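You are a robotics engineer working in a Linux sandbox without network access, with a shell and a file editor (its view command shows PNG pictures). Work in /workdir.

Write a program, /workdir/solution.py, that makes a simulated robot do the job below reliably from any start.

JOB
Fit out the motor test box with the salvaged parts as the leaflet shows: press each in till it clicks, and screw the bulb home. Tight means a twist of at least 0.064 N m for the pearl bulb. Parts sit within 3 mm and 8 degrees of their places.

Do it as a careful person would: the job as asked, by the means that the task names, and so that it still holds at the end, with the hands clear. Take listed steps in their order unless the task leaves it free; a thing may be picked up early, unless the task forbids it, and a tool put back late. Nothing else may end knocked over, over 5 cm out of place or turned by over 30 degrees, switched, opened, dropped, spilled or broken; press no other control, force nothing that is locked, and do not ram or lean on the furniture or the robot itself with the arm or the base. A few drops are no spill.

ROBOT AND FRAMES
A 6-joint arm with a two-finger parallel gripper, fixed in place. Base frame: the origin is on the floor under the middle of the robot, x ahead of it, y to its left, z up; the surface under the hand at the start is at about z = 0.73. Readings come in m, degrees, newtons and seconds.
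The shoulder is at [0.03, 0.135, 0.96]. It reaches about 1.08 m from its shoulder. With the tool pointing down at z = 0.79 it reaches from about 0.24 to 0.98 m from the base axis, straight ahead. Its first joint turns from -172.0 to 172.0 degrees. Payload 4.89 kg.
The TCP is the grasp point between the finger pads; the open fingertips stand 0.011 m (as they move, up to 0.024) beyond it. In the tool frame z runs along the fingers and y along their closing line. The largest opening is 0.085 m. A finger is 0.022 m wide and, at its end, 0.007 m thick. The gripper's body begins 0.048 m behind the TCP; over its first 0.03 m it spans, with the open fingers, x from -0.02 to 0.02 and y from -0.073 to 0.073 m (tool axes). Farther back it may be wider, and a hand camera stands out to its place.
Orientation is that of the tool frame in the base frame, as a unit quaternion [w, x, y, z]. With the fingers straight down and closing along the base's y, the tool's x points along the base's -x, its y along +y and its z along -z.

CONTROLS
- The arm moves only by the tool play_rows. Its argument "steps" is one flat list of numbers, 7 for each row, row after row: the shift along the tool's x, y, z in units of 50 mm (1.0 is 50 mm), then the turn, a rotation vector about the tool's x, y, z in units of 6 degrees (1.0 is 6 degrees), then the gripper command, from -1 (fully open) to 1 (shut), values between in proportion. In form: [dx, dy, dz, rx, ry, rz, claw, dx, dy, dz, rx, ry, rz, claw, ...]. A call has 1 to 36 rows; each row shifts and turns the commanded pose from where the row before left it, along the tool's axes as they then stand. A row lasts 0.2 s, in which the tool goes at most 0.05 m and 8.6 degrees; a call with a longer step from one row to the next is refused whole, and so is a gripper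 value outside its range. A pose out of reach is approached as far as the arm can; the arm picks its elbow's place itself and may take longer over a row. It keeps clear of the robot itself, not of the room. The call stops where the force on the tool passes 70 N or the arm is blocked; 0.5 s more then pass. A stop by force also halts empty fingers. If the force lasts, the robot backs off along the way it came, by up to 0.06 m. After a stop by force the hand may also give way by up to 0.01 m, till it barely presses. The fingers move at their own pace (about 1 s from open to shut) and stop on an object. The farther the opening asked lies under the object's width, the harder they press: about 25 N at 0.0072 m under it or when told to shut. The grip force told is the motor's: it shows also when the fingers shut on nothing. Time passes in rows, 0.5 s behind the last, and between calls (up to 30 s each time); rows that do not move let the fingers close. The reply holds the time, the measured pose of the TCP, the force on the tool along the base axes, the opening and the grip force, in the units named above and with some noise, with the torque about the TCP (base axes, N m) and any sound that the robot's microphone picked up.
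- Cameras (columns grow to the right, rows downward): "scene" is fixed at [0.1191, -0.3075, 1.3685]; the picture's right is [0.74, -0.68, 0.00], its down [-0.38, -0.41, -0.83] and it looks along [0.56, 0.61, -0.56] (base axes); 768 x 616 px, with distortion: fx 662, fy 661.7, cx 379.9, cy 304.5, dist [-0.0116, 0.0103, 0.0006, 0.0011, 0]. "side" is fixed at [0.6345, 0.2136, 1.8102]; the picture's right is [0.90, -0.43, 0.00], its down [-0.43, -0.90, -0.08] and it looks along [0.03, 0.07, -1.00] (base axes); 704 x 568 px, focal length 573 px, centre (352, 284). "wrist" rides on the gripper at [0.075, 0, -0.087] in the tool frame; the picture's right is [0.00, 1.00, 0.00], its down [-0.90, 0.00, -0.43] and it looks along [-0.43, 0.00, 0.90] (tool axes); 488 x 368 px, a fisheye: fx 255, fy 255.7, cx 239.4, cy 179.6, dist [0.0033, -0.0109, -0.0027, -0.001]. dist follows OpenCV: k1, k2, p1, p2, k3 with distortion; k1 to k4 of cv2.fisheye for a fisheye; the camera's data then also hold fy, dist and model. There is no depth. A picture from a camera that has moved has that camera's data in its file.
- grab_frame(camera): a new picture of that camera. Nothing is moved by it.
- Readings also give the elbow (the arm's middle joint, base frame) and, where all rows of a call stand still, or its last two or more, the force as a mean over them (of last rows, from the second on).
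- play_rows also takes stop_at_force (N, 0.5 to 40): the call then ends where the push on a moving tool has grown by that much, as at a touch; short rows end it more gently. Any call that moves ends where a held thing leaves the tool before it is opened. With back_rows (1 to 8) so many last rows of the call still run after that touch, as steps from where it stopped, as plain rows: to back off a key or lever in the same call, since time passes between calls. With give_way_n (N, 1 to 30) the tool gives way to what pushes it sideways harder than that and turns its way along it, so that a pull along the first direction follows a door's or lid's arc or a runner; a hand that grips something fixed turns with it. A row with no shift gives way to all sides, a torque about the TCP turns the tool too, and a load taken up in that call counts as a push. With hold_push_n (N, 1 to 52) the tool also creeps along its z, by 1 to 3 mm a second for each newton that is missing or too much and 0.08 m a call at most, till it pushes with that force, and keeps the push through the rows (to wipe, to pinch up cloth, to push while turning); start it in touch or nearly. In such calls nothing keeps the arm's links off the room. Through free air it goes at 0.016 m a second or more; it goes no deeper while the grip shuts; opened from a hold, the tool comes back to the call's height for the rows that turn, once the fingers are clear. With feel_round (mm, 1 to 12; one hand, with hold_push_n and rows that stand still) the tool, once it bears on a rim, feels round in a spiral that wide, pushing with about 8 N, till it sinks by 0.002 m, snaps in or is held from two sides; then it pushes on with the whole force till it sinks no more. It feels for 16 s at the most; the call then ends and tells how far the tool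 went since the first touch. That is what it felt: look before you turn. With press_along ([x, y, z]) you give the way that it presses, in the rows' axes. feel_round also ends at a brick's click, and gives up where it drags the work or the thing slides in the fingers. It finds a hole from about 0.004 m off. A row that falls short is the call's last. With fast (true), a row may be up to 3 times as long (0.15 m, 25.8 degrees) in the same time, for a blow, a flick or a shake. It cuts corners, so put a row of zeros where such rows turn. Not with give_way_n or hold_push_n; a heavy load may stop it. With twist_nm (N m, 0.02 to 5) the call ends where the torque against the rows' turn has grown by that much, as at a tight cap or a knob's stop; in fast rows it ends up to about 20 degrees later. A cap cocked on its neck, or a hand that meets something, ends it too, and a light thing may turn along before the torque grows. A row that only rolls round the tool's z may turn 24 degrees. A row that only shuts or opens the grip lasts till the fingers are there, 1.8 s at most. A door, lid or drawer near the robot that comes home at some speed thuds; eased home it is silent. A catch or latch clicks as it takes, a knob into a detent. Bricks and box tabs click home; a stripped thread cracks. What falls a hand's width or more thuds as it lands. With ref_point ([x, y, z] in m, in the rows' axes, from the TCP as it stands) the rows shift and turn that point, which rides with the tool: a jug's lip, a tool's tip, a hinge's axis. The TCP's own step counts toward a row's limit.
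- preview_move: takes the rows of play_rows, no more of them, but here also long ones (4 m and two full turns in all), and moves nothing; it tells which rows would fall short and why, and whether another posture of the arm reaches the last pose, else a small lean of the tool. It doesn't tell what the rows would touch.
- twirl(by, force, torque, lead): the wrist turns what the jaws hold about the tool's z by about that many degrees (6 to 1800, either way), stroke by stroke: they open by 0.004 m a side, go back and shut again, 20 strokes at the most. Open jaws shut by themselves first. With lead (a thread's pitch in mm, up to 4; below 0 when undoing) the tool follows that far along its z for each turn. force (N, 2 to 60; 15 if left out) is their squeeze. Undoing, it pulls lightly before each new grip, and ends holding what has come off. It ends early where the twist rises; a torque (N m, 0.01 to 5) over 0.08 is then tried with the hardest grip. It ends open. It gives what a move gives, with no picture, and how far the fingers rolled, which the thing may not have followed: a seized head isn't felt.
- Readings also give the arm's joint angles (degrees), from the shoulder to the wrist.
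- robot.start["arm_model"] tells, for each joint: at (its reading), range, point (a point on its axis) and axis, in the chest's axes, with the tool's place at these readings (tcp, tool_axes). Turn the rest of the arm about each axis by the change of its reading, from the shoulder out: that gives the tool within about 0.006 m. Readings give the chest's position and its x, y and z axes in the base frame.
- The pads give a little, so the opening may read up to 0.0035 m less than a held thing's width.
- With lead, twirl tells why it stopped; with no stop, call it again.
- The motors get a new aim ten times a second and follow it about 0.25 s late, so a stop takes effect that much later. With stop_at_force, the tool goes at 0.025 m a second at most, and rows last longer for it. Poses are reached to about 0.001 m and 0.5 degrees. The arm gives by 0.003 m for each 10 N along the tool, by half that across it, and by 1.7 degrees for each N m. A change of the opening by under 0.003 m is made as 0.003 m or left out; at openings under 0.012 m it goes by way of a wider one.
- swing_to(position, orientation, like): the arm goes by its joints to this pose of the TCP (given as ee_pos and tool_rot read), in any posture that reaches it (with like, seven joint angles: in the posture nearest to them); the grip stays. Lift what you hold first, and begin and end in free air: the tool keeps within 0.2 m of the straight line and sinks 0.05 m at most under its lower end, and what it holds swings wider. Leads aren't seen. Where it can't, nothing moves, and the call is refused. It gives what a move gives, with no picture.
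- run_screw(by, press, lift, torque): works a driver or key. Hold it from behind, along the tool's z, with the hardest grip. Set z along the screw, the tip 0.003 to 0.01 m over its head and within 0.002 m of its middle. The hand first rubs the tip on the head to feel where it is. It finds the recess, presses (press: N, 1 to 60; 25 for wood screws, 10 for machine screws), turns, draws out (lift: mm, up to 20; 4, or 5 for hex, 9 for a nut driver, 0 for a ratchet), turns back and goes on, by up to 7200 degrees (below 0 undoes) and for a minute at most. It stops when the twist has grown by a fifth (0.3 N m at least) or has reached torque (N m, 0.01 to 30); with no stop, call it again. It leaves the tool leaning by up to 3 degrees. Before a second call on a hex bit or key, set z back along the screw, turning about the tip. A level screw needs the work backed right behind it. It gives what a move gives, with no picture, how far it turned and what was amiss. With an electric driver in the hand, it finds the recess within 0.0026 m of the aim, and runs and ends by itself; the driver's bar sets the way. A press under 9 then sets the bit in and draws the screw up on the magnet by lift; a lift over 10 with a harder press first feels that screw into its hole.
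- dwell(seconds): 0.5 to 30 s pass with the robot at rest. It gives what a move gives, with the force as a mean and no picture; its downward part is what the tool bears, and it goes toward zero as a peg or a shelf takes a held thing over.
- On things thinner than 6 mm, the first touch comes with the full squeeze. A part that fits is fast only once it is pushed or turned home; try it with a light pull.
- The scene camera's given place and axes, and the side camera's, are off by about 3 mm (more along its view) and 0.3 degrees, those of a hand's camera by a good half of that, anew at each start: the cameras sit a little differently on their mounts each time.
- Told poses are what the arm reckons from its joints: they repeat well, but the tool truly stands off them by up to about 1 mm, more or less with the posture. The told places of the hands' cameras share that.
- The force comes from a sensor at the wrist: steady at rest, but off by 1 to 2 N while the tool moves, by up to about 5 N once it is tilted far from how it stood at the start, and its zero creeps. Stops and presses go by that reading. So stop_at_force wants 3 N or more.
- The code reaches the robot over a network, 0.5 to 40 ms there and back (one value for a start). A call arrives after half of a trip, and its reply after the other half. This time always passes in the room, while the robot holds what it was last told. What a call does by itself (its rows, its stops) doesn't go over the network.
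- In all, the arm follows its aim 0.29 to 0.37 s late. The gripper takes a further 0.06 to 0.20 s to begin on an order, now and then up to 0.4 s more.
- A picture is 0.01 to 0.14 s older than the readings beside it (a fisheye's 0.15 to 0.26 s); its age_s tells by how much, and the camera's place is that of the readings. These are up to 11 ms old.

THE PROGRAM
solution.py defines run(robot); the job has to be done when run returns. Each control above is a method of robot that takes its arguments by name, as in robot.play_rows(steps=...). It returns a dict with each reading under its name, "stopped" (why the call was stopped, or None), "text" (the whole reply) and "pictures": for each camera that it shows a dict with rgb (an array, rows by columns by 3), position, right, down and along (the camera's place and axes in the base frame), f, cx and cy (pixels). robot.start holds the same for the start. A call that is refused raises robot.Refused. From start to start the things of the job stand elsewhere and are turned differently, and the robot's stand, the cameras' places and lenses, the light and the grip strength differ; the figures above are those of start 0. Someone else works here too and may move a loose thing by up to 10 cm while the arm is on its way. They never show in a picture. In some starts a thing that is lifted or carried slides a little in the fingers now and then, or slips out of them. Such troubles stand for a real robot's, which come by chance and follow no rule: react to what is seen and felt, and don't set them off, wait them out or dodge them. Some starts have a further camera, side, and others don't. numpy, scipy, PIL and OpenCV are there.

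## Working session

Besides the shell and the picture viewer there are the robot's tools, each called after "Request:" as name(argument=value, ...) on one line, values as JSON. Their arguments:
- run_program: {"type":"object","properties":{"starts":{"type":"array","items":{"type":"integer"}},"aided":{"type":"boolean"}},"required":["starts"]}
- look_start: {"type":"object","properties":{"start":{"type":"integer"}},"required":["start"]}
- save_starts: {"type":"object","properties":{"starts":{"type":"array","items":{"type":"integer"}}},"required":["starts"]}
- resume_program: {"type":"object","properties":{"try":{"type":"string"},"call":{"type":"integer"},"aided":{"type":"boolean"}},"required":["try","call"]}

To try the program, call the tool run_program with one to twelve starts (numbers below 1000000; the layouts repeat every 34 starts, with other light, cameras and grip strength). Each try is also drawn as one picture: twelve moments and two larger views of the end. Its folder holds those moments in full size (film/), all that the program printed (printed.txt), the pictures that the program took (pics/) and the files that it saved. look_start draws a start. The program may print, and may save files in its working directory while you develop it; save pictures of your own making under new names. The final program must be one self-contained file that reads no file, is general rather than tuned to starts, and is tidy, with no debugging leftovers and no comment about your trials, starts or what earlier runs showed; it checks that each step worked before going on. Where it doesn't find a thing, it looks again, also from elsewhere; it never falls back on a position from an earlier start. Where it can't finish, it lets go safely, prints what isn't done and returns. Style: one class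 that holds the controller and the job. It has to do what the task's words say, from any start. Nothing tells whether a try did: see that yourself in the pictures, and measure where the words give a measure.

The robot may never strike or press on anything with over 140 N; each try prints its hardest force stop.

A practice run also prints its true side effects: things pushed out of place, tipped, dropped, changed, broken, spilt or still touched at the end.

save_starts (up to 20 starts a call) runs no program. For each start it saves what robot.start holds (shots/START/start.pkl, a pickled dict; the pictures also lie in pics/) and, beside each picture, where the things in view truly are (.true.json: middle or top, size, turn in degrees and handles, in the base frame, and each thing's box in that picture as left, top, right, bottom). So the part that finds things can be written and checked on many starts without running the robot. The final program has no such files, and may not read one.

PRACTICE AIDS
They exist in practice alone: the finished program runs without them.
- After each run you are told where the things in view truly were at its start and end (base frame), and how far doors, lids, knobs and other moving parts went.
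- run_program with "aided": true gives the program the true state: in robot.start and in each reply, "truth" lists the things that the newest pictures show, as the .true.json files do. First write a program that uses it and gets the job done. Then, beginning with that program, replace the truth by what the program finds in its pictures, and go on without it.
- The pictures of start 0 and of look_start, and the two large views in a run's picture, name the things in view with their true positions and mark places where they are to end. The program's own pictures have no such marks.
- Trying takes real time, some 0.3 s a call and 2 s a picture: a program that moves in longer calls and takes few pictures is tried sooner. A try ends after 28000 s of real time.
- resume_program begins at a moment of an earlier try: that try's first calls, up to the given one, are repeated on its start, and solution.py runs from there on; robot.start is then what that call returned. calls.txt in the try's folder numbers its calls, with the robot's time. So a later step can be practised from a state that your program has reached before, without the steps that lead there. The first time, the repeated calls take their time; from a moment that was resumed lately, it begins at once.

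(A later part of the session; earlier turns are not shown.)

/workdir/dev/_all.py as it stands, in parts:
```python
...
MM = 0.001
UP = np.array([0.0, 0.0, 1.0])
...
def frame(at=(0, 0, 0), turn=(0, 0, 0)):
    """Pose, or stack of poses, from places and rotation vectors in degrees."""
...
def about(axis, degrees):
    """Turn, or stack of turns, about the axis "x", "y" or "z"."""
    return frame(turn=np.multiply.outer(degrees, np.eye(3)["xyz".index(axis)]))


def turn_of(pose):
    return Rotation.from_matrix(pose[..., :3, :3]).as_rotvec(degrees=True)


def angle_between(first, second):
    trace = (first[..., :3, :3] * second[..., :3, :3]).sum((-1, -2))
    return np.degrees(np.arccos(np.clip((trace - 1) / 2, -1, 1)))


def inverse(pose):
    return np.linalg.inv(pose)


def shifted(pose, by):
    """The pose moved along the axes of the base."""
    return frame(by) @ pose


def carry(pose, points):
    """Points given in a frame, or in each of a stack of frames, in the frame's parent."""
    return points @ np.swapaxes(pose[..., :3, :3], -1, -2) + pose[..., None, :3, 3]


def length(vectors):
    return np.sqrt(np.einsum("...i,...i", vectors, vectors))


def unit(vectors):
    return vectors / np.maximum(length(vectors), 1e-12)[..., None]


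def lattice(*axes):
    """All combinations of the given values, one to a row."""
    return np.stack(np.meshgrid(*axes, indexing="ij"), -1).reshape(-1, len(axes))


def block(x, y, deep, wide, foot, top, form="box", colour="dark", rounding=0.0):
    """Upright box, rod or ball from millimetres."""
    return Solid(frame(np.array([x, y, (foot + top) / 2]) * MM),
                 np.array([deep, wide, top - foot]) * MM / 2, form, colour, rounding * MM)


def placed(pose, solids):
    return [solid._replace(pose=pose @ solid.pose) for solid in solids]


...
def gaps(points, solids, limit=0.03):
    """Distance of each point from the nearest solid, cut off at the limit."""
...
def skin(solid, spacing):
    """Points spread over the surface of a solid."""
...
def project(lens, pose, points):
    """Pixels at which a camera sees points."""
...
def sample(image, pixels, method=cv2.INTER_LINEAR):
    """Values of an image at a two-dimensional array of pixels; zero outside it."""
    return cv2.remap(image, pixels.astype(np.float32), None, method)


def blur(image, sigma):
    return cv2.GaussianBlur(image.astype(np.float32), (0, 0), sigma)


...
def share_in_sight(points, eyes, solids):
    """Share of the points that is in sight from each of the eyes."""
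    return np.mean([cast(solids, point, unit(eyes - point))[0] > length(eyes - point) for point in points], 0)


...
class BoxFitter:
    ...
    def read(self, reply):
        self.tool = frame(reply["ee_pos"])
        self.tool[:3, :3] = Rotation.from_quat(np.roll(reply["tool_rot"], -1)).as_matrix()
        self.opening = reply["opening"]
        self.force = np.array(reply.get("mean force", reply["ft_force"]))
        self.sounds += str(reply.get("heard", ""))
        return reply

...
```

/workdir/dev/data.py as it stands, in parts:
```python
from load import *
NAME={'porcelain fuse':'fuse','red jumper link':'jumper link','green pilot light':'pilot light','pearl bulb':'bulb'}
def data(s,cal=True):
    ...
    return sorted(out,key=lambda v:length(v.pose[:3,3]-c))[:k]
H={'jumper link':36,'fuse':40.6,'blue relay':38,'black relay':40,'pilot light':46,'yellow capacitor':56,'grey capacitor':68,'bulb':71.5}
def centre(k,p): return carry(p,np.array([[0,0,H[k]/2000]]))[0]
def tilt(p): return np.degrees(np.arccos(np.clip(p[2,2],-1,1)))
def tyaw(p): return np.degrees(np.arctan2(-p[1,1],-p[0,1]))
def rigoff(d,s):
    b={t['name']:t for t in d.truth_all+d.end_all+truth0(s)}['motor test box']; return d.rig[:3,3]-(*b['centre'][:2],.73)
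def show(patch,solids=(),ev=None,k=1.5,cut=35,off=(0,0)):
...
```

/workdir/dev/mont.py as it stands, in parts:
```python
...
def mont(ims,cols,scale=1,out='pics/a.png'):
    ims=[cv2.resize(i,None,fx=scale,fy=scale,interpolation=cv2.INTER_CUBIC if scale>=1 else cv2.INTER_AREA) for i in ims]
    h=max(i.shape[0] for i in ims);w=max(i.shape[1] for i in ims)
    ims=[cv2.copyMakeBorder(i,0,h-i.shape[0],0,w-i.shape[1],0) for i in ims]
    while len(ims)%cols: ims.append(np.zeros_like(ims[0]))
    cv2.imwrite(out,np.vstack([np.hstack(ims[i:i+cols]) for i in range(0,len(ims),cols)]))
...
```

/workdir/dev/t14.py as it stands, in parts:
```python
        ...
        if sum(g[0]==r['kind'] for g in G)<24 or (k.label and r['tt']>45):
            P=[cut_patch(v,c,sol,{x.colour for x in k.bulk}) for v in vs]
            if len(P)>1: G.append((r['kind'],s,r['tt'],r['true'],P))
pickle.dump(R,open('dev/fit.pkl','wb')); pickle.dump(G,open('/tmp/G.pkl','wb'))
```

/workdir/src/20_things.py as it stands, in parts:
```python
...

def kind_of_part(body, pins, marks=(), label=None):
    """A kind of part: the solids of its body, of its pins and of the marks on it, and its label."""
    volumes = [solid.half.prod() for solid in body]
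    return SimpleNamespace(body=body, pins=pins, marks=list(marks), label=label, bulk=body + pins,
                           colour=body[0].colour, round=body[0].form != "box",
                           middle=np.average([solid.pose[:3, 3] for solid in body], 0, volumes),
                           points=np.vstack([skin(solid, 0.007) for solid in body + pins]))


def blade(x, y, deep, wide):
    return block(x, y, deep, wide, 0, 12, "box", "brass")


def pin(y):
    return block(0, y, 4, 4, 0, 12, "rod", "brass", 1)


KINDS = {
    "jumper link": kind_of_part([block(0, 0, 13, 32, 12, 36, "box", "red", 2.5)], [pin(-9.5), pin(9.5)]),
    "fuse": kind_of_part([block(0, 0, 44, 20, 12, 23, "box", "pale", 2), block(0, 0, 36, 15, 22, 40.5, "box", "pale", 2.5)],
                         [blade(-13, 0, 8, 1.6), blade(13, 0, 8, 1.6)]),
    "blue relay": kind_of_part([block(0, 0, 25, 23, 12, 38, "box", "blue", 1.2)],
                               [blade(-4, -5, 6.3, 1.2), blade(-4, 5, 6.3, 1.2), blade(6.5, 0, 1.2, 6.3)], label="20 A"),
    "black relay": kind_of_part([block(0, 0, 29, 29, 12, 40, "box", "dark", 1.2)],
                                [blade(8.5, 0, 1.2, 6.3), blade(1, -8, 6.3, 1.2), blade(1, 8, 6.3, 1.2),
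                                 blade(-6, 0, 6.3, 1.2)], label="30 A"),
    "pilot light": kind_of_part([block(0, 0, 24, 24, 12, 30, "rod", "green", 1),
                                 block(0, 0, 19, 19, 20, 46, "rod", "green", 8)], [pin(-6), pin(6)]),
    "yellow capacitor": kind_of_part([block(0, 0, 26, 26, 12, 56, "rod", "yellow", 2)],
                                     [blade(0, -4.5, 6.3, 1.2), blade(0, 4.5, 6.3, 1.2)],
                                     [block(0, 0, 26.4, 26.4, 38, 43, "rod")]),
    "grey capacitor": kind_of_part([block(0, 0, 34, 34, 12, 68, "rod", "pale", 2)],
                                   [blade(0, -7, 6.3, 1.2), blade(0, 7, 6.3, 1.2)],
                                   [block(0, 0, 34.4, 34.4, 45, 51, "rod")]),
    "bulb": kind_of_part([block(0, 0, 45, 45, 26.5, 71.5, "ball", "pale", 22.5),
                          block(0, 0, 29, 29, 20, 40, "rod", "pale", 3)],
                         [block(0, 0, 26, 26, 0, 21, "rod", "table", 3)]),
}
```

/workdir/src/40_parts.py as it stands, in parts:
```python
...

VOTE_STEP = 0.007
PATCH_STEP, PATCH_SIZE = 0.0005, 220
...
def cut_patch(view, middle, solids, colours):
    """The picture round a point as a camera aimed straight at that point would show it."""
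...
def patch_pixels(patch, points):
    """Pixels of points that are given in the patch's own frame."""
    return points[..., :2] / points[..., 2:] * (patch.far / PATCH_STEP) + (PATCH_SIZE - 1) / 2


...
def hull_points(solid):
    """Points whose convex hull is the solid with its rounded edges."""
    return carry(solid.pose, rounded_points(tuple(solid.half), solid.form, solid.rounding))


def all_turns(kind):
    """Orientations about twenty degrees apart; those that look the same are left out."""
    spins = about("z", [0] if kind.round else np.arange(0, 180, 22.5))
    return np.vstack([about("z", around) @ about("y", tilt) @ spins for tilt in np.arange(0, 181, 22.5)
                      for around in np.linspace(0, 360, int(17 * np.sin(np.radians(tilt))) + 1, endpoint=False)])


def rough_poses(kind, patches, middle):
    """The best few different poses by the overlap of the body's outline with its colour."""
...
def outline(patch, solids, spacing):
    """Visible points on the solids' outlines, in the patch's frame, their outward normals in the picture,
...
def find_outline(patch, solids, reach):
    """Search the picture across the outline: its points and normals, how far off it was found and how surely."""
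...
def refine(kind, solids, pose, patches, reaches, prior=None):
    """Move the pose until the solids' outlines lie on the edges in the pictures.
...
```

View /workdir/pics/a.png

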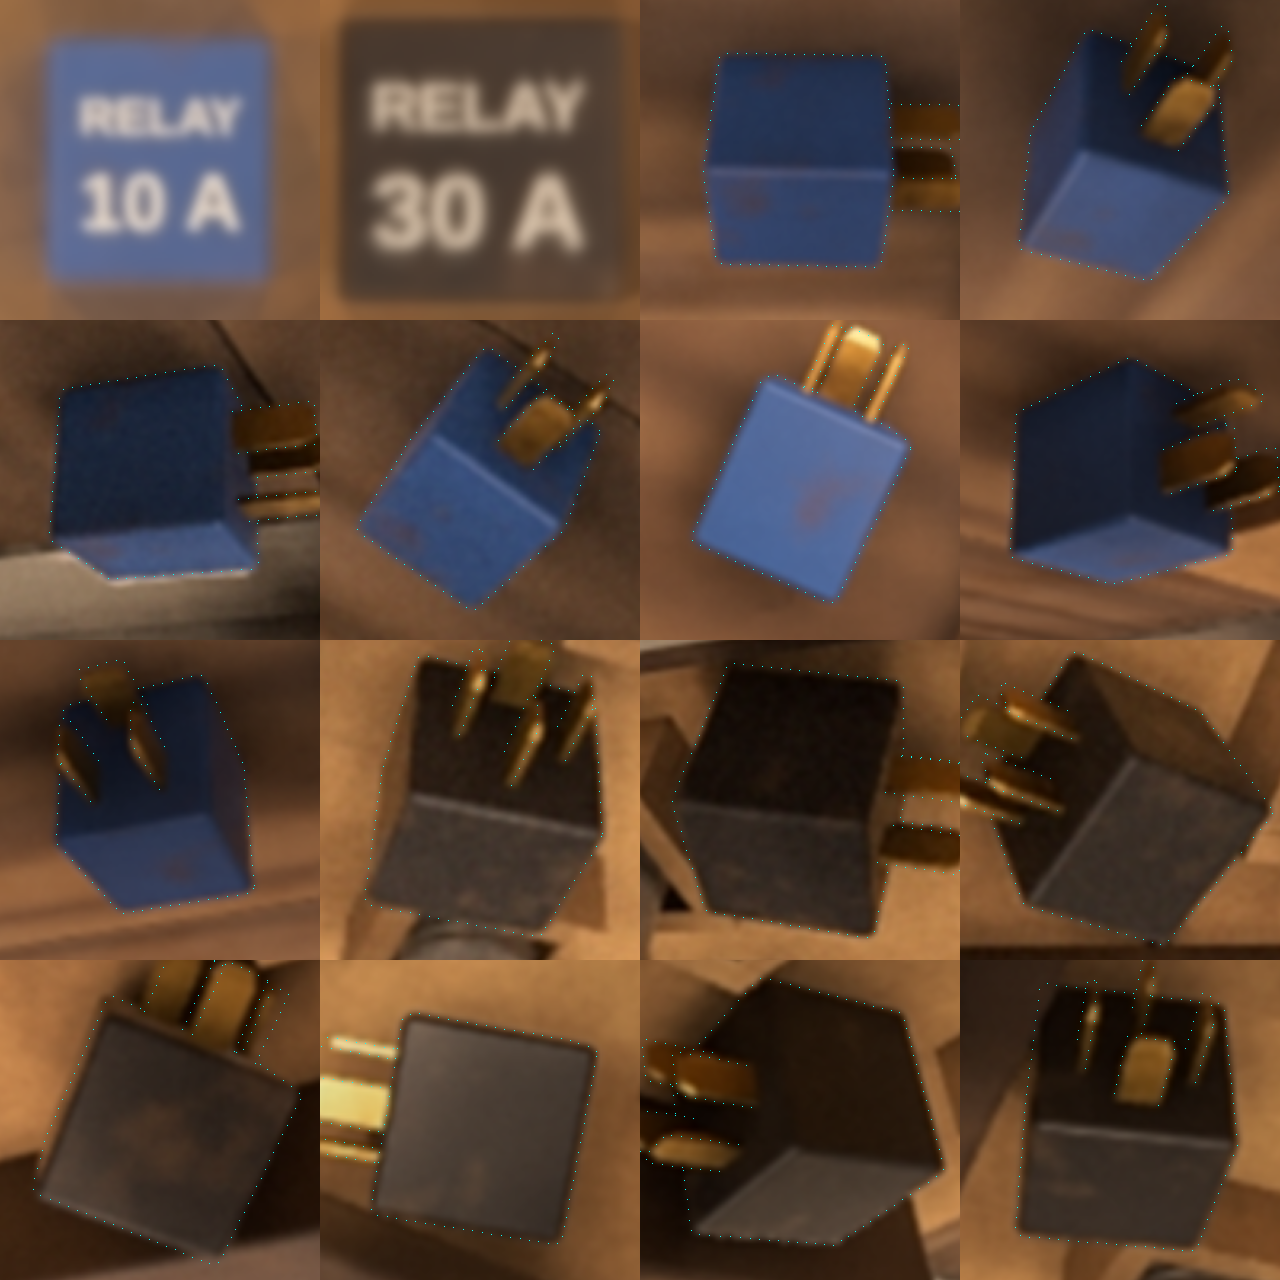

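```bash
cd /workdir && export OMP_NUM_THREADS=1 OPENBLAS_NUM_THREADS=1; python3 - <<'E'
p='src/20_things.py'; s=open(p).read()
s=s.replace('"red", 2.5)','"red", 3.1)').replace('block(0, 0, 44, 20, 12, 23, "box", "pale", 2), block(0, 0, 36, 15, 22, 40.5, "box", "pale", 2.5)','block(0, 0, 44, 20, 12, 23.5, "box", "pale", 2),\n                          block(0, 0, 36, 15, 22.5, 40.7, "box", "pale", 3.1)')
s=s.replace('"blue", 1.2)','"blue", 1.6)').replace('"dark", 1.2)','"dark", 1.7)').replace('label="20 A"','label=("10", 0.008)').replace('label="30 A"','label=("30", 0.0107)')
s=s.replace('"green", 1),','"green", 1.3),').replace('20, 46, "rod", "green", 8)','20, 46.3, "rod", "green", 9.5)')
s=s.replace('block(0, 0, 29, 29, 20, 40, "rod", "pale", 3)','block(0, 0, 26.5, 26.5, 18, 40, "rod", "pale", 3)')
open(p,'w').write(s)
E
cat >> src/40_parts.py <<'E'
def detail_support(patch, kind, pose):
    """How much the picture speaks for, or against, the pins and marks that the pose would show."""
    solids = placed(pose, kind.body + kind.pins + kind.marks)
    points, normals, numbers, inner = outline(patch, solids, 0.001)
    pixels = patch_pixels(patch, points)
    seen = (numbers >= len(kind.body)) & (sample(patch.depth, pixels[None], cv2.INTER_NEAREST)[0] > length(points) - 0.003)
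    if not seen.any():
        return np.zeros(3)
    pixels, normals, numbers, inner = pixels[seen], normals[seen], numbers[seen], inner[seen]
    tangents = normals[:, ::-1] * (1, -1)
    rgb = sample(patch.rgb, pixels + np.stack([normals, -normals, tangents, -tangents]))
    across, along = length(rgb[::2] - rgb[1::2]) / (rgb.mean((0, 2)) + 20) * patch.far / 0.12
    edge = (across ** 2 - along ** 2) / (across ** 2 + along ** 2 + 0.2 ** 2)
    colour = np.zeros(len(pixels))
    for number in np.unique(numbers):
        inside, outside = sample(patch.evidence[solids[number].colour], pixels + np.stack([-1.5 * normals, 2.5 * normals]))
        colour += (inside - outside) * (numbers == number) * ~inner
    return np.array([edge.sum(), colour.sum(), (~inner).sum()]) * min(0.15 / patch.far, 1) ** 2


@lru_cache(maxsize=None)
def label_picture(rating):
    """The print on a relay, as it reads from the robot's side of the box."""
    picture = np.zeros((48, 48), np.float32)
    for word, (left, right), (top, bottom) in (("RELAY", (4, 44), (9, 19)), (rating, (4, 25), (27, 42)),
                                               ("A", (30, 44), (27, 42))):
        sheet = cv2.putText(np.zeros((100, 300), np.uint8), word, (20, 80), cv2.FONT_HERSHEY_SIMPLEX, 2, 255, 8)
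        x, y, wide, high = cv2.boundingRect(sheet)
        picture[top:bottom, left:right] = cv2.resize(sheet[y:y + high, x:x + wide], (right - left, bottom - top),
                                                     interpolation=cv2.INTER_AREA)
    return blur(picture, 1.3)


def label_support(patch, kind, pose):
    """How much the picture speaks for, or against, the label that the pose would show."""
    rating, half = kind.label
    steps = -(np.arange(48) - 23.5) * half / 20
    points = carry(patch.into @ pose, lattice(steps, steps, [kind.points[:, 2].max()])).reshape(48, 48, 3)
    facing = -unit(points[24, 24]) @ (patch.into @ pose)[:3, 2]
    pixels = patch_pixels(patch, points)
    seen = sample(patch.depth, pixels, cv2.INTER_NEAREST) > length(points) - 0.003
    if facing < 0.25 or seen.mean() < 0.4:
        return 0.0
    shade = np.log(sample(patch.rgb, pixels)[seen].mean(1) + 8)
    match = np.cov(shade, label_picture(rating)[seen])
    match = match[0, 1] / np.sqrt((match[0, 0] + 0.05 ** 2) * match[1, 1])
    return (match - 0.3) * seen.mean() * min(facing * 0.25 / patch.far, 1)


E
cat > dev/t16.py <<'E'
from data import *
G=pickle.load(open('/tmp/G.pkl','rb'))
def sup(k,fit,P,pose): return sum(detail_support(p,k,shifted(pose,p.pose[:3,:2]@o)) for p,o in zip(P,fit.offsets))
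bl=lambda x,y,d,w,r=.55:block(x,y,d,w,0,12,'box','brass')
M={'jumper link':(lambda x:[block(0,y*x[0],x[1],x[1],x[2],14,'rod','brass',1.5) for y in(-1,1)],[9.5,4,0]),
'fuse':(lambda x:[block(y*x[0],0,x[1],x[2],x[3],12,'box','brass') for y in(-1,1)],[13,8,1.6,0]),
'blue relay':(lambda x:[bl(x[0],-x[1],x[2],x[3]),bl(x[0],x[1],x[2],x[3]),bl(x[4],0,x[3],x[2])],[-4,5,6.3,1.2,6.5]),
'black relay':(lambda x:[bl(x[0],-x[1],x[2],x[3]),bl(x[0],x[1],x[2],x[3]),bl(x[4],0,x[3],x[2]),bl(x[5],0,x[2],x[3])],[1,8,6.3,1.2,8.5,-6]),
'pilot light':(lambda x:[block(0,y*x[0],x[1],x[1],x[2],14,'rod','brass',1.5) for y in(-1,1)],[6,4,0]),
'yellow capacitor':(lambda x:[bl(0,y*x[0],x[1],x[2]) for y in(-1,1)],[4.5,6.3,1.2]),
'grey capacitor':(lambda x:[bl(0,y*x[0],x[1],x[2]) for y in(-1,1)],[7,6.3,1.2]),
'bulb':(lambda x:[block(0,0,x[0],x[0],x[1],21,'rod','table',x[2])],[26,0,3])}
ims=[]
for name,(f,x) in M.items():
    x=np.array(x,float); k=KINDS[name]; g=[list(a) for a in G if a[0]==name and (a[2]>45 or name=='bulb')]; prof=[]
    for a in g:
        fit=refine(k,k.body,a[3],a[4],(2,1.5,1.5))
        V=fit.pose@about('z',np.arange(0,180,4) if k.round else [0,90,180,270] if name=='black relay' else [0,180])
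        a[3]=V[np.argmax([sup(k,fit,a[4],v)@(1,.3,-.3) for v in V])]
        if k.marks:
            for p,o in zip(a[4],fit.offsets):
                T=p.into@shifted(fit.pose,p.pose[:3,:2]@o); e=inverse(T)[:3,3]-k.middle
                if abs(unit(e)[2])<.5: prof.append(sample(p.rgb,patch_pixels(p,carry(T,np.r_[unit(e[:2])*k.body[0].half[0],0]+np.outer(np.arange(34,60,.5)*MM,UP)))[None])[0].mean(1))
        if k.round:
            p=min(range(len(a[4])),key=lambda i:abs((a[4][i].into@a[3])[2,2])); ims.append((name,show(a[4][p],placed(a[3],k.bulk),k=1.6,cut=20,off=fit.offsets[p])))
    if prof: pr=np.mean(prof,0); z=np.arange(34,60,.5)[pr<(pr.min()+np.median(pr))/2]; print('band',z)
    for it in range(5):
        A=[];b=[];W=[]
        for a in g:
            fit=refine(k,k.body+f(x),a[3],a[4],(1,1)); a[3]=fit.pose
            for p,o in zip(a[4],fit.offsets):
                pose=shifted(fit.pose,p.pose[:3,:2]@o)
                pts,n,err,sure,_=find_outline(p,placed(pose,k.body+f(x)),.001 if name!='bulb' else .002); num=outline(p,placed(pose,k.body+f(x)),.0015)[2]
                way=np.column_stack([n,-(n*pts[:,:2]).sum(1)/pts[:,2]])
                sp=lambda x:np.array([(way@hull_points(s).T).max(1) for s in placed(p.into@pose,k.body+f(x))])[num,np.arange(len(num))]*1000
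                A.append(np.column_stack([(sp(x+.1*e)-sp(x))/.1 for e in np.eye(len(x))])); b.append(err*1000); W.append(sure/(1+(err*1000/.5)**2))
        A,b,W=map(np.concatenate,(A,b,W)); x=x+1.3*np.linalg.solve(A.T@(A*W[:,None])+np.eye(len(x)),A.T@(W*b))
    print(name,len(g),x.round(2),np.sqrt((W*b*b).sum()/W.sum()))
mont([i for n in('pilot light','yellow capacitor','grey capacitor') for i in [i for m,i in ims if m==n][:2]]+[i for m,i in ims if m=='bulb'][3:15:3][:2]+[i for m,i in ims if m=='bulb'][4:15:8],5)
E
python3 dev/t16.py
```

```text
jumper link 8 [ 9.45  2.93 -0.02] 0.20194976908427353
fuse 18 [12.97  7.93  0.9   0.03] 0.19765887848870747
blue relay 9 [-4.07  4.99  5.75  0.99  6.23] 0.1880156804153332
black relay 5 [ 0.95  7.9   6.19  1.42  8.26 -5.71] 0.24947830632207083
pilot light 5 [ 6.22  3.64 -0.08] 0.20784242472493253Traceback (most recent call last):
  File "/workdir/dev/t16.py", line 19, in <module>
    a[3]=V[np.argmax([sup(k,fit,a[4],v)@(1,.3,-.3) for v in V])]
                      ~~~^^^^^^^^^^^^^^
  File "/workdir/dev/t16.py", line 3, in sup
    def sup(k,fit,P,pose): return sum(detail_support(p,k,shifted(pose,p.pose[:3,:2]@o)) for p,o in zip(P,fit.offsets))
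                                  ~~~^^^^^^^^^^^^^^^^^^^^^^^^^^^^^^^^^^^^^^^^^^^^^^^^^^^^^^^^^^^^^^^^^^^^^^^^^^^^^^^^^
  File "/workdir/dev/t16.py", line 3, in <genexpr>
    def sup(k,fit,P,pose): return sum(detail_support(p,k,shifted(pose,p.pose[:3,:2]@o)) for p,o in zip(P,fit.offsets))
                                      ~~~~~~~~~~~~~~^^^^^^^^^^^^^^^^^^^^^^^^^^^^^^^^^^^
  File "/workdir/dev/_all.py", line 749, in detail_support
    inside, outside = sample(patch.evidence[solids[number].colour], pixels + np.stack([-1.5 * normals, 2.5 * normals]))
                             ~~~~~~~~~~~~~~^^^^^^^^^^^^^^^^^^^^^^^
KeyError: 'dark'
```

View /workdir/pics/a.png

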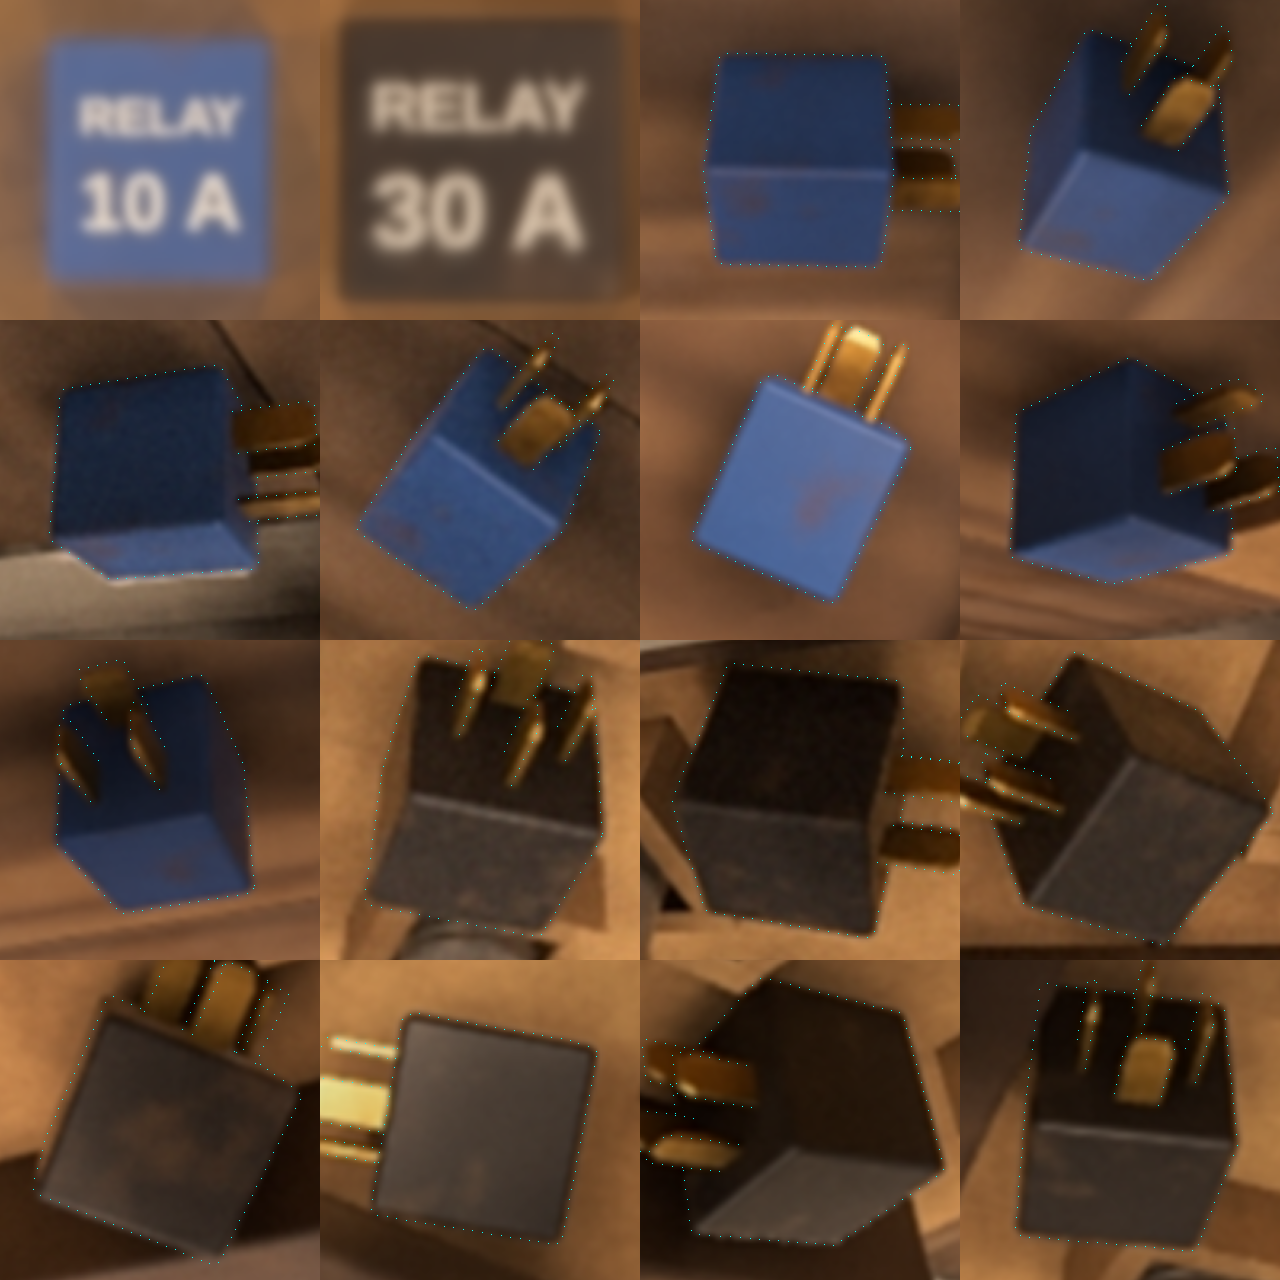

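```bash
cd /workdir && export OMP_NUM_THREADS=1 OPENBLAS_NUM_THREADS=1; sed -i 's/for x in k.bulk})/for x in k.bulk+k.marks})/' dev/t14.py && python3 dev/t14.py && python3 dev/t16.py
```

```text
jumper link 8 [ 9.45  2.93 -0.02] 0.20194976908427353
fuse 18 [12.97  7.92  0.9   0.04] 0.1977528732158047
blue relay 9 [-4.07  4.99  5.75  0.99  6.23] 0.1880156804153332
black relay 5 [ 0.95  7.9   6.2   1.42  8.25 -5.71] 0.24940850290901956
pilot light 5 [ 6.22  3.64 -0.08] 0.20780801006409136
band [39.  39.5 40.  40.5 41.  41.5 42.  42.5 43.  43.5 58.  58.5 59.  59.5]
yellow capacitor 4 [4.63 6.1  0.96] 0.21407094886875455
band [46.  46.5 47.  47.5 48.  48.5 49.  49.5 50.  50.5 51.  51.5 52. ]
grey capacitor 9 [6.99 6.02 0.84] 0.21785155008603863
bulb 24 [25.38  1.67  3.07] 0.22178320049496347
```

View /workdir/pics/a.png

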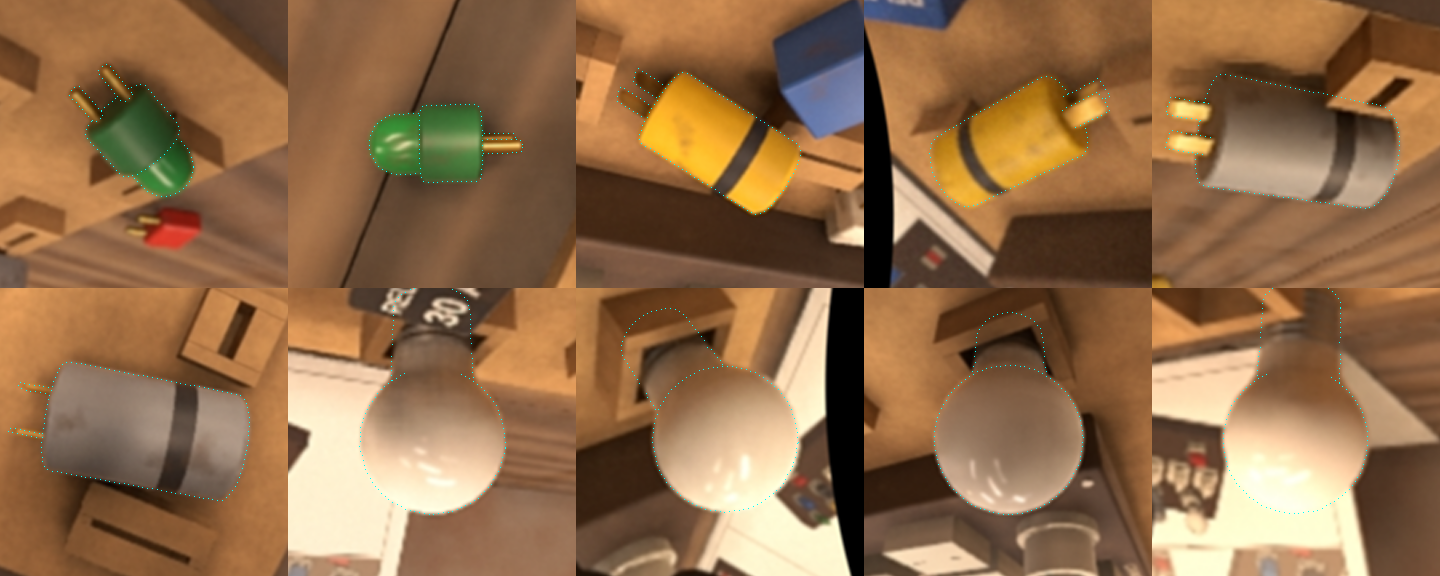

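```bash
cd /workdir && export OMP_NUM_THREADS=1 OPENBLAS_NUM_THREADS=1; python3 - <<'E'
p='src/20_things.py'; s=open(p).read()
i=s.index('def kind_of_part')
s=s[:i]+'''def kind_of_part(body, pins, marks=(), label=None):
    """A kind of part: the solids of its body, of its pins and of the marks on it, and a relay's label."""
    volumes = [solid.half.prod() for solid in body]
    return SimpleNamespace(body=body, pins=pins, marks=list(marks), label=label, bulk=body + pins,
                           colour=body[0].colour, round=body[0].form != "box", screws=body[0].form == "ball",
                           middle=np.average([solid.pose[:3, 3] for solid in body], 0, volumes),
                           points=np.vstack([skin(solid, 0.007) for solid in body + pins]))


def blade(x, y, deep, wide):
    return block(x, y, deep, wide, 0, 12, "box", "brass")


def pin(y, thick):
    return block(0, y, thick, thick, 0, 14, "rod", "brass", 1.4)


KINDS = {
    "jumper link": kind_of_part([block(0, 0, 13, 32, 12, 36, "box", "red", 3.1)], [pin(-9.5, 3), pin(9.5, 3)]),
    "fuse": kind_of_part([block(0, 0, 44, 20, 12, 23.5, "box", "pale", 2),
                          block(0, 0, 36, 15, 22.5, 40.7, "box", "pale", 3.1)],
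                         [blade(-13, 0, 8, 1), blade(13, 0, 8, 1)]),
    "blue relay": kind_of_part([block(0, 0, 25, 23, 12, 38, "box", "blue", 1.6)],
                               [blade(-4, -5, 6, 1), blade(-4, 5, 6, 1), blade(6.2, 0, 1, 6)], label=("10", 0.008)),
    "black relay": kind_of_part([block(0, 0, 29, 29, 12, 40, "box", "dark", 1.7)],
                                [blade(1, -8, 6.3, 1), blade(1, 8, 6.3, 1), blade(-5.7, 0, 6.3, 1),
                                 blade(8.3, 0, 1, 6.3)], label=("30", 0.0107)),
    "pilot light": kind_of_part([block(0, 0, 24, 24, 12, 30, "rod", "green", 1.3),
                                 block(0, 0, 19, 19, 20, 46.3, "rod", "green", 9.5)], [pin(-6.2, 3.7), pin(6.2, 3.7)]),
    "yellow capacitor": kind_of_part([block(0, 0, 26, 26, 12, 56, "rod", "yellow", 2)],
                                     [blade(0, -4.6, 6.2, 1), blade(0, 4.6, 6.2, 1)],
                                     [block(0, 0, 26.2, 26.2, 38.8, 43.8, "rod")]),
    "grey capacitor": kind_of_part([block(0, 0, 34, 34, 12, 68, "rod", "pale", 2)],
                                   [blade(0, -7, 6.2, 1), blade(0, 7, 6.2, 1)],
                                   [block(0, 0, 34.2, 34.2, 46, 52.2, "rod")]),
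    "bulb": kind_of_part([block(0, 0, 45, 45, 27.5, 72.5, "ball", "pale", 22.5),
                          block(0, 0, 26.5, 26.5, 19, 40, "rod", "pale", 3)],
                         [block(0, 0, 25.6, 25.6, 0, 22, "rod", "table", 3)]),
}


'''
open(p,'w').write(s)
p='src/40_parts.py'; s=open(p).read()
s=s.replace("        return np.zeros(3)\n    pixels, normals","        return 0.0\n    pixels, normals")
s=s.replace("return np.array([edge.sum(), colour.sum(), (~inner).sum()]) * min(0.15 / patch.far, 1) ** 2","return (edge + (W1 * colour - W2) * ~inner).sum() * min(0.15 / patch.far, 1) ** 2").replace("* (numbers == number) * ~inner","* (numbers == number)")
s=s.replace("VOTE_STEP = 0.007","W1, W2 = 0.3, 0.35\nVOTE_STEP = 0.007")
s+='''def tilt_of(pose):
    return np.degrees(np.arccos(np.clip(pose[..., 2, 2], -1, 1)))


def difference(kind, poses, pose):
    """Angle between orientations, not counting turns that leave the part as it was."""
    if kind.screws:
        return tilt_of(inverse(pose) @ poses)
    return np.min([angle_between(poses, pose @ about("z", spin)) for spin in (0, 0 if kind.label else 180)], 0)


def unrest(kind, pose, solids):
    """How far a part in this pose would hover over, or sink into, the things round it."""
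    points = carry(pose, kind.points)
    whole = [solid for solid in solids if solid.half.max() > 0.03]
    gap = gaps(points, solids)
    sunk = min(gaps(points, whole).min(), gap[kind.points[:, 2] > (0.025 if kind.screws else 0.0119)].min())
    return max(gap.min() - 0.002, 0) + max(-sunk - 0.002, 0)


def patches_round(kind, views, middle, solids, most=6):
    """Patches of the pictures that show a place best, and from the most different sides."""
    points = middle + lattice(*[(-0.008, 0.008)] * 3)
    eyes = np.array([view.pose[:3, 3] for view in views])
    shown = [sample(view.clear, project(view.lens, view.pose, points)[None]).mean() for view in views]
    worth = shown * share_in_sight(points, eyes, solids) * np.minimum(0.15 / length(eyes - middle), 1) ** 2
    patches = []
    while len(patches) < most and worth.max() > 0.03:
        best = worth.argmax()
        patches.append(cut_patch(views[best], middle, solids, {solid.colour for solid in kind.bulk + kind.marks}))
        worth *= np.minimum(0.3 + length(unit(eyes - middle) - unit(eyes[best] - middle)), 1)
        worth[best] = 0
    return patches


def twins(kind, pose):
    """The poses in which the body has nearly the same outline."""
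    if kind.label:
        turns = frame(turn=Rotation.create_group("O").as_rotvec(degrees=True))
    elif kind.screws:
        turns = frame(turn=-turn_of(pose)) @ all_turns(kind)
    else:
        turns = about("x", [0, 180][:3 - len(kind.body)])
    return pose @ kind.body[0].pose @ turns @ inverse(kind.body[0].pose)


def merit(kind, fit, pose, patches):
    """How well a fitted pose, or a twin of it, explains the pictures."""
    total = fit.found
    for patch, offset in zip(patches, fit.offsets):
        seen_at = shifted(pose, patch.pose[:3, :2] @ offset)
        total += detail_support(patch, kind, seen_at) + (100 * label_support(patch, kind, seen_at) if kind.label else 0)
    return total


def locate(kind, views, middle, solids, guess=None):
    """A part's pose near a place, the quality of the fit and its lead over the next best pose; or None."""
    patches = patches_round(kind, views, middle, solids)
    if len(patches) < 2:
        return None
    starts = rough_poses(kind, patches[:4], middle) + ([] if guess is None else [guess])
    best = max((refine(kind, kind.body, pose, patches, (5, 4, 3, 2, 2, 1.5)) for pose in starts),
               key=lambda fit: fit.found)
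    poses = np.vstack([twins(kind, best.pose), [best.pose]])
    misfit = np.array([unrest(kind, pose, solids) for pose in poses])
    fits = [refine(kind, kind.body, pose, patches, (2.5, 2, 1.5, 1.5)) for pose in poses[misfit < misfit.min() + 0.004]]
    spins = about("z", np.arange(0, 180, 5) if kind.round and not kind.screws else [0])
    choices = [(fit, pose) for fit in fits for pose in fit.pose @ spins]
    poses = np.array([pose for _, pose in choices])
    merits = (np.array([merit(kind, fit, pose, patches) for fit, pose in choices])
              - np.repeat([10 * unrest(kind, fit.pose, solids) / MM for fit in fits], len(spins)))
    best = refine(kind, kind.bulk, poses[merits.argmax()], patches, (1.5, 1, 1))
    if tilt_of(best.pose) < (10 if kind.screws else 3):
        middle = carry(best.pose, kind.middle[None])[0]
        best.pose = frame(middle, np.degrees(np.cross(best.pose[:3, 2], UP))) @ shifted(best.pose, -middle)
    rivals = np.where(difference(kind, poses, best.pose) > 14, merits, merits.max() - 100)
    best.lead, best.rival = merits.max() - rivals.max(), poses[rivals.argmax()]
    return best


'''
open(p,'w').write(s)
E
cat > dev/t17.py <<'E'
from data import *
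from multiprocessing import Pool
R0=pickle.load(open('dev/fit.pkl','rb'))
def one(s):
    d=data(s); off=rigoff(d,s); res=[]; rs=[r for r in R0 if r['s']==s]
    for r in rs:
        if len(sys.argv)>1 and r['kind'][:3] not in sys.argv[1]: continue
        t=d.truth[r['i']]; t0=time.time(); k=KINDS[t['kind']]; c=carry(r['true'],k.middle[None])[0]
        sol=d.fixed+[x for o in rs if o is not r for x in placed(o['true'],KINDS[o['kind']].body)]
        f=locate(k,d.views,c,sol); m=360 if k.label else 180
        res.append(dict(s=s,i=r['i'],kind=t['kind'],pose=f.pose,q=f.quality,lead=f.lead,e=(centre(t['kind'],f.pose)-t['centre']-off)*1000,tilt=tilt(f.pose),tt=t['tilt'],yaw=((tyaw(f.pose)-t['yaw']+m/2)%m-m/2)*np.hypot(*f.pose[:2,1])*(not k.screws),t=time.time()-t0,z=t['foot_top_z'][0]))
    return res
if __name__=='__main__':
    R=sum(Pool(2).map(one,range(34),1),[])
    if len(sys.argv)==1: pickle.dump(R,open('dev/fit2.pkl','wb'))
    for k in KINDS:
        r=[x for x in R if x['kind']==k]; g=[x for x in r if length(x['e'])<2 and abs(x['tilt']-x['tt'])<4 and abs(x['yaw'])<5]
        if not r: continue
        print(k,len(r),len(g),'t %.1f'%np.mean([x['t'] for x in r],0),'e',np.mean([x['e'] for x in g],0).round(2),np.std([x['e'] for x in g],0).round(2),'tilt %.2f yaw %.2f'%(np.sqrt(np.mean([(x['tilt']-x['tt'])**2 for x in g])),np.std([x['yaw'] for x in g])),'q',np.percentile([x['q'] for x in g],[0,10,50]).round(2),'lead',np.percentile([x['lead'] for x in g],[0,10,25,50]).round(1))
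        print('   ',' '.join('%d.%d(e%.0f t%d/%d y%d q%.2f l%.0f z%d)'%(x['s'],x['i'],length(x['e']),x['tilt'],x['tt'],x['yaw'],x['q'],x['lead'],round(x['z']*1000-730)) for x in r if not any(x is y for y in g)))
E
time python3 dev/t17.py
```

```text
jumper link 67 67 t 0.4 e [-0.06  0.03  0.26] [0.31 0.23 0.31] tilt 0.56 yaw 0.39 q [0.57 0.62 0.67] lead [ 70.3  88.1 100.  100. ]
    
fuse 102 99 t 0.5 e [-0.04 -0.12  0.65] [0.38 0.33 0.32] tilt 0.43 yaw 0.32 q [0.54 0.58 0.62] lead [100. 100. 100. 100.]
    7.0(e6 t111/93 y0 q0.26 l100 z11) 10.1(e2 t96/98 y-11 q0.36 l100 z10) 33.1(e12 t104/61 y0 q0.26 l100 z6)
blue relay 34 34 t 0.7 e [ 0.02 -0.11  0.27] [0.35 0.27 0.28] tilt 0.22 yaw 0.52 q [0.57 0.61 0.65] lead [ 63.1 100.  100.  100. ]
    
black relay 33 31 t 0.8 e [-0.03 -0.05 -0.05] [0.25 0.28 0.36] tilt 0.36 yaw 0.42 q [0.49 0.54 0.61] lead [ 26.3  91.9 100.  100. ]
    20.3(e3 t13/0 y89 q0.39 l0 z14) 33.3(e4 t137/0 y101 q0.24 l5 z14)
pilot light 32 31 t 0.7 e [-0.02 -0.01  0.19] [0.23 0.24 0.19] tilt 0.26 yaw 1.16 q [0.57 0.59 0.65] lead [ 0.3 20.3 33.9 40.6]
    33.7(e0 t0/0 y-5 q0.63 l17 z12)
yellow capacitor 34 21 t 0.8 e [-0.01 -0.04 -0.25] [0.27 0.38 0.27] tilt 0.73 yaw 2.44 q [0.54 0.55 0.58] lead [ 0.4  5.5  7.  16.8]
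    1.6(e1 t0/0 y-79 q0.54 l0 z14) 3.6(e0 t0/0 y-12 q0.65 l0 z14) 4.6(e1 t0/0 y33 q0.60 l0 z14) 8.6(e1 t0/0 y-9 q0.55 l4 z12) 19.6(e1 t10/11 y69 q0.62 l0 z14) 22.6(e0 t0/0 y-78 q0.60 l0 z14) 23.6(e1 t0/0 y49 q0.58 l0 z14) 26.6(e1 t30/31 y7 q0.50 l1 z-6) 27.6(e0 t0/0 y-18 q0.60 l0 z14) 28.6(e1 t0/0 y-38 q0.60 l0 z14) 29.6(e1 t0/0 y-27 q0.57 l0 z14) 30.6(e0 t0/0 y-16 q0.65 l0 z14) 31.6(e0 t0/0 y32 q0.66 l0 z14)
grey capacitor 33 30 t 0.9 e [-0.07 -0.07  0.05] [0.33 0.24 0.28] tilt 0.15 yaw 1.91 q [0.52 0.58 0.6 ] lead [ 3.5  7.7 11.1 25.2]
    1.5(e1 t0/0 y5 q0.61 l6 z0) 10.5(e0 t0/0 y-47 q0.57 l0 z0) 15.5(e0 t0/0 y-5 q0.59 l0 z0)
bulb 33 33 t 1.1 e [-0.07 -0.05  0.1 ] [0.23 0.15 0.18] tilt 0.00 yaw 0.00 q [0.52 0.54 0.59] lead [14.5 21.2 30.5 37.5]
    
real	2m4.631s
user	3m59.731s
sys	0m2.682s
```

```bash
cd /workdir && export OMP_NUM_THREADS=1 OPENBLAS_NUM_THREADS=1; cat > dev/t18.py <<'E'
from data import *
R0=pickle.load(open('dev/fit2.pkl','rb')); ims=[]
for a in sys.argv[1:]:
    s,i=map(int,a.split('.')); d=data(s); rs=[r for r in R0 if r['s']==s]; r=[r for r in rs if r['i']==i][0]; k=KINDS[r['kind']]
    sol=d.fixed+[x for o in rs if o is not r for x in placed(o['pose'],KINDS[o['kind']].body)]; c=carry(r['pose'],k.middle[None])[0]
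    P=patches_round(k,d.views,c,sol); f=locate(k,d.views,c,sol); print(a,f.quality,[round(p.far,2) for p in P])
    ims+=[show(p,placed(r['pose'],k.bulk),k=1.2) for p in P[:4]]+[show(p,placed(f.pose,k.bulk),k.colour,k=1.2) for p in P[:4]]
mont(ims,8)
E
python3 dev/t18.py 7.0 10.1 33.1 20.3 33.3
```

```text
7.0 0.2583590374057337 [np.float64(0.14), np.float64(0.16), np.float64(0.18), np.float64(0.19), np.float64(0.27), np.float64(0.33)]
10.1 0.561608911399976 [np.float64(0.12), np.float64(0.12), np.float64(0.12), np.float64(0.19), np.float64(0.26), np.float64(0.41)]
33.1 0.2539651902442435 [np.float64(0.12), np.float64(0.15), np.float64(0.16), np.float64(0.17), np.float64(0.18), np.float64(0.21)]
20.3 0.39827002640526005 [np.float64(0.15), np.float64(0.16), np.float64(0.19), np.float64(0.16), np.float64(0.15), np.float64(0.26)]
33.3 0.24136897903953974 [np.float64(0.12), np.float64(0.17), np.float64(0.18), np.float64(0.19), np.float64(0.26), np.float64(0.26)]
```

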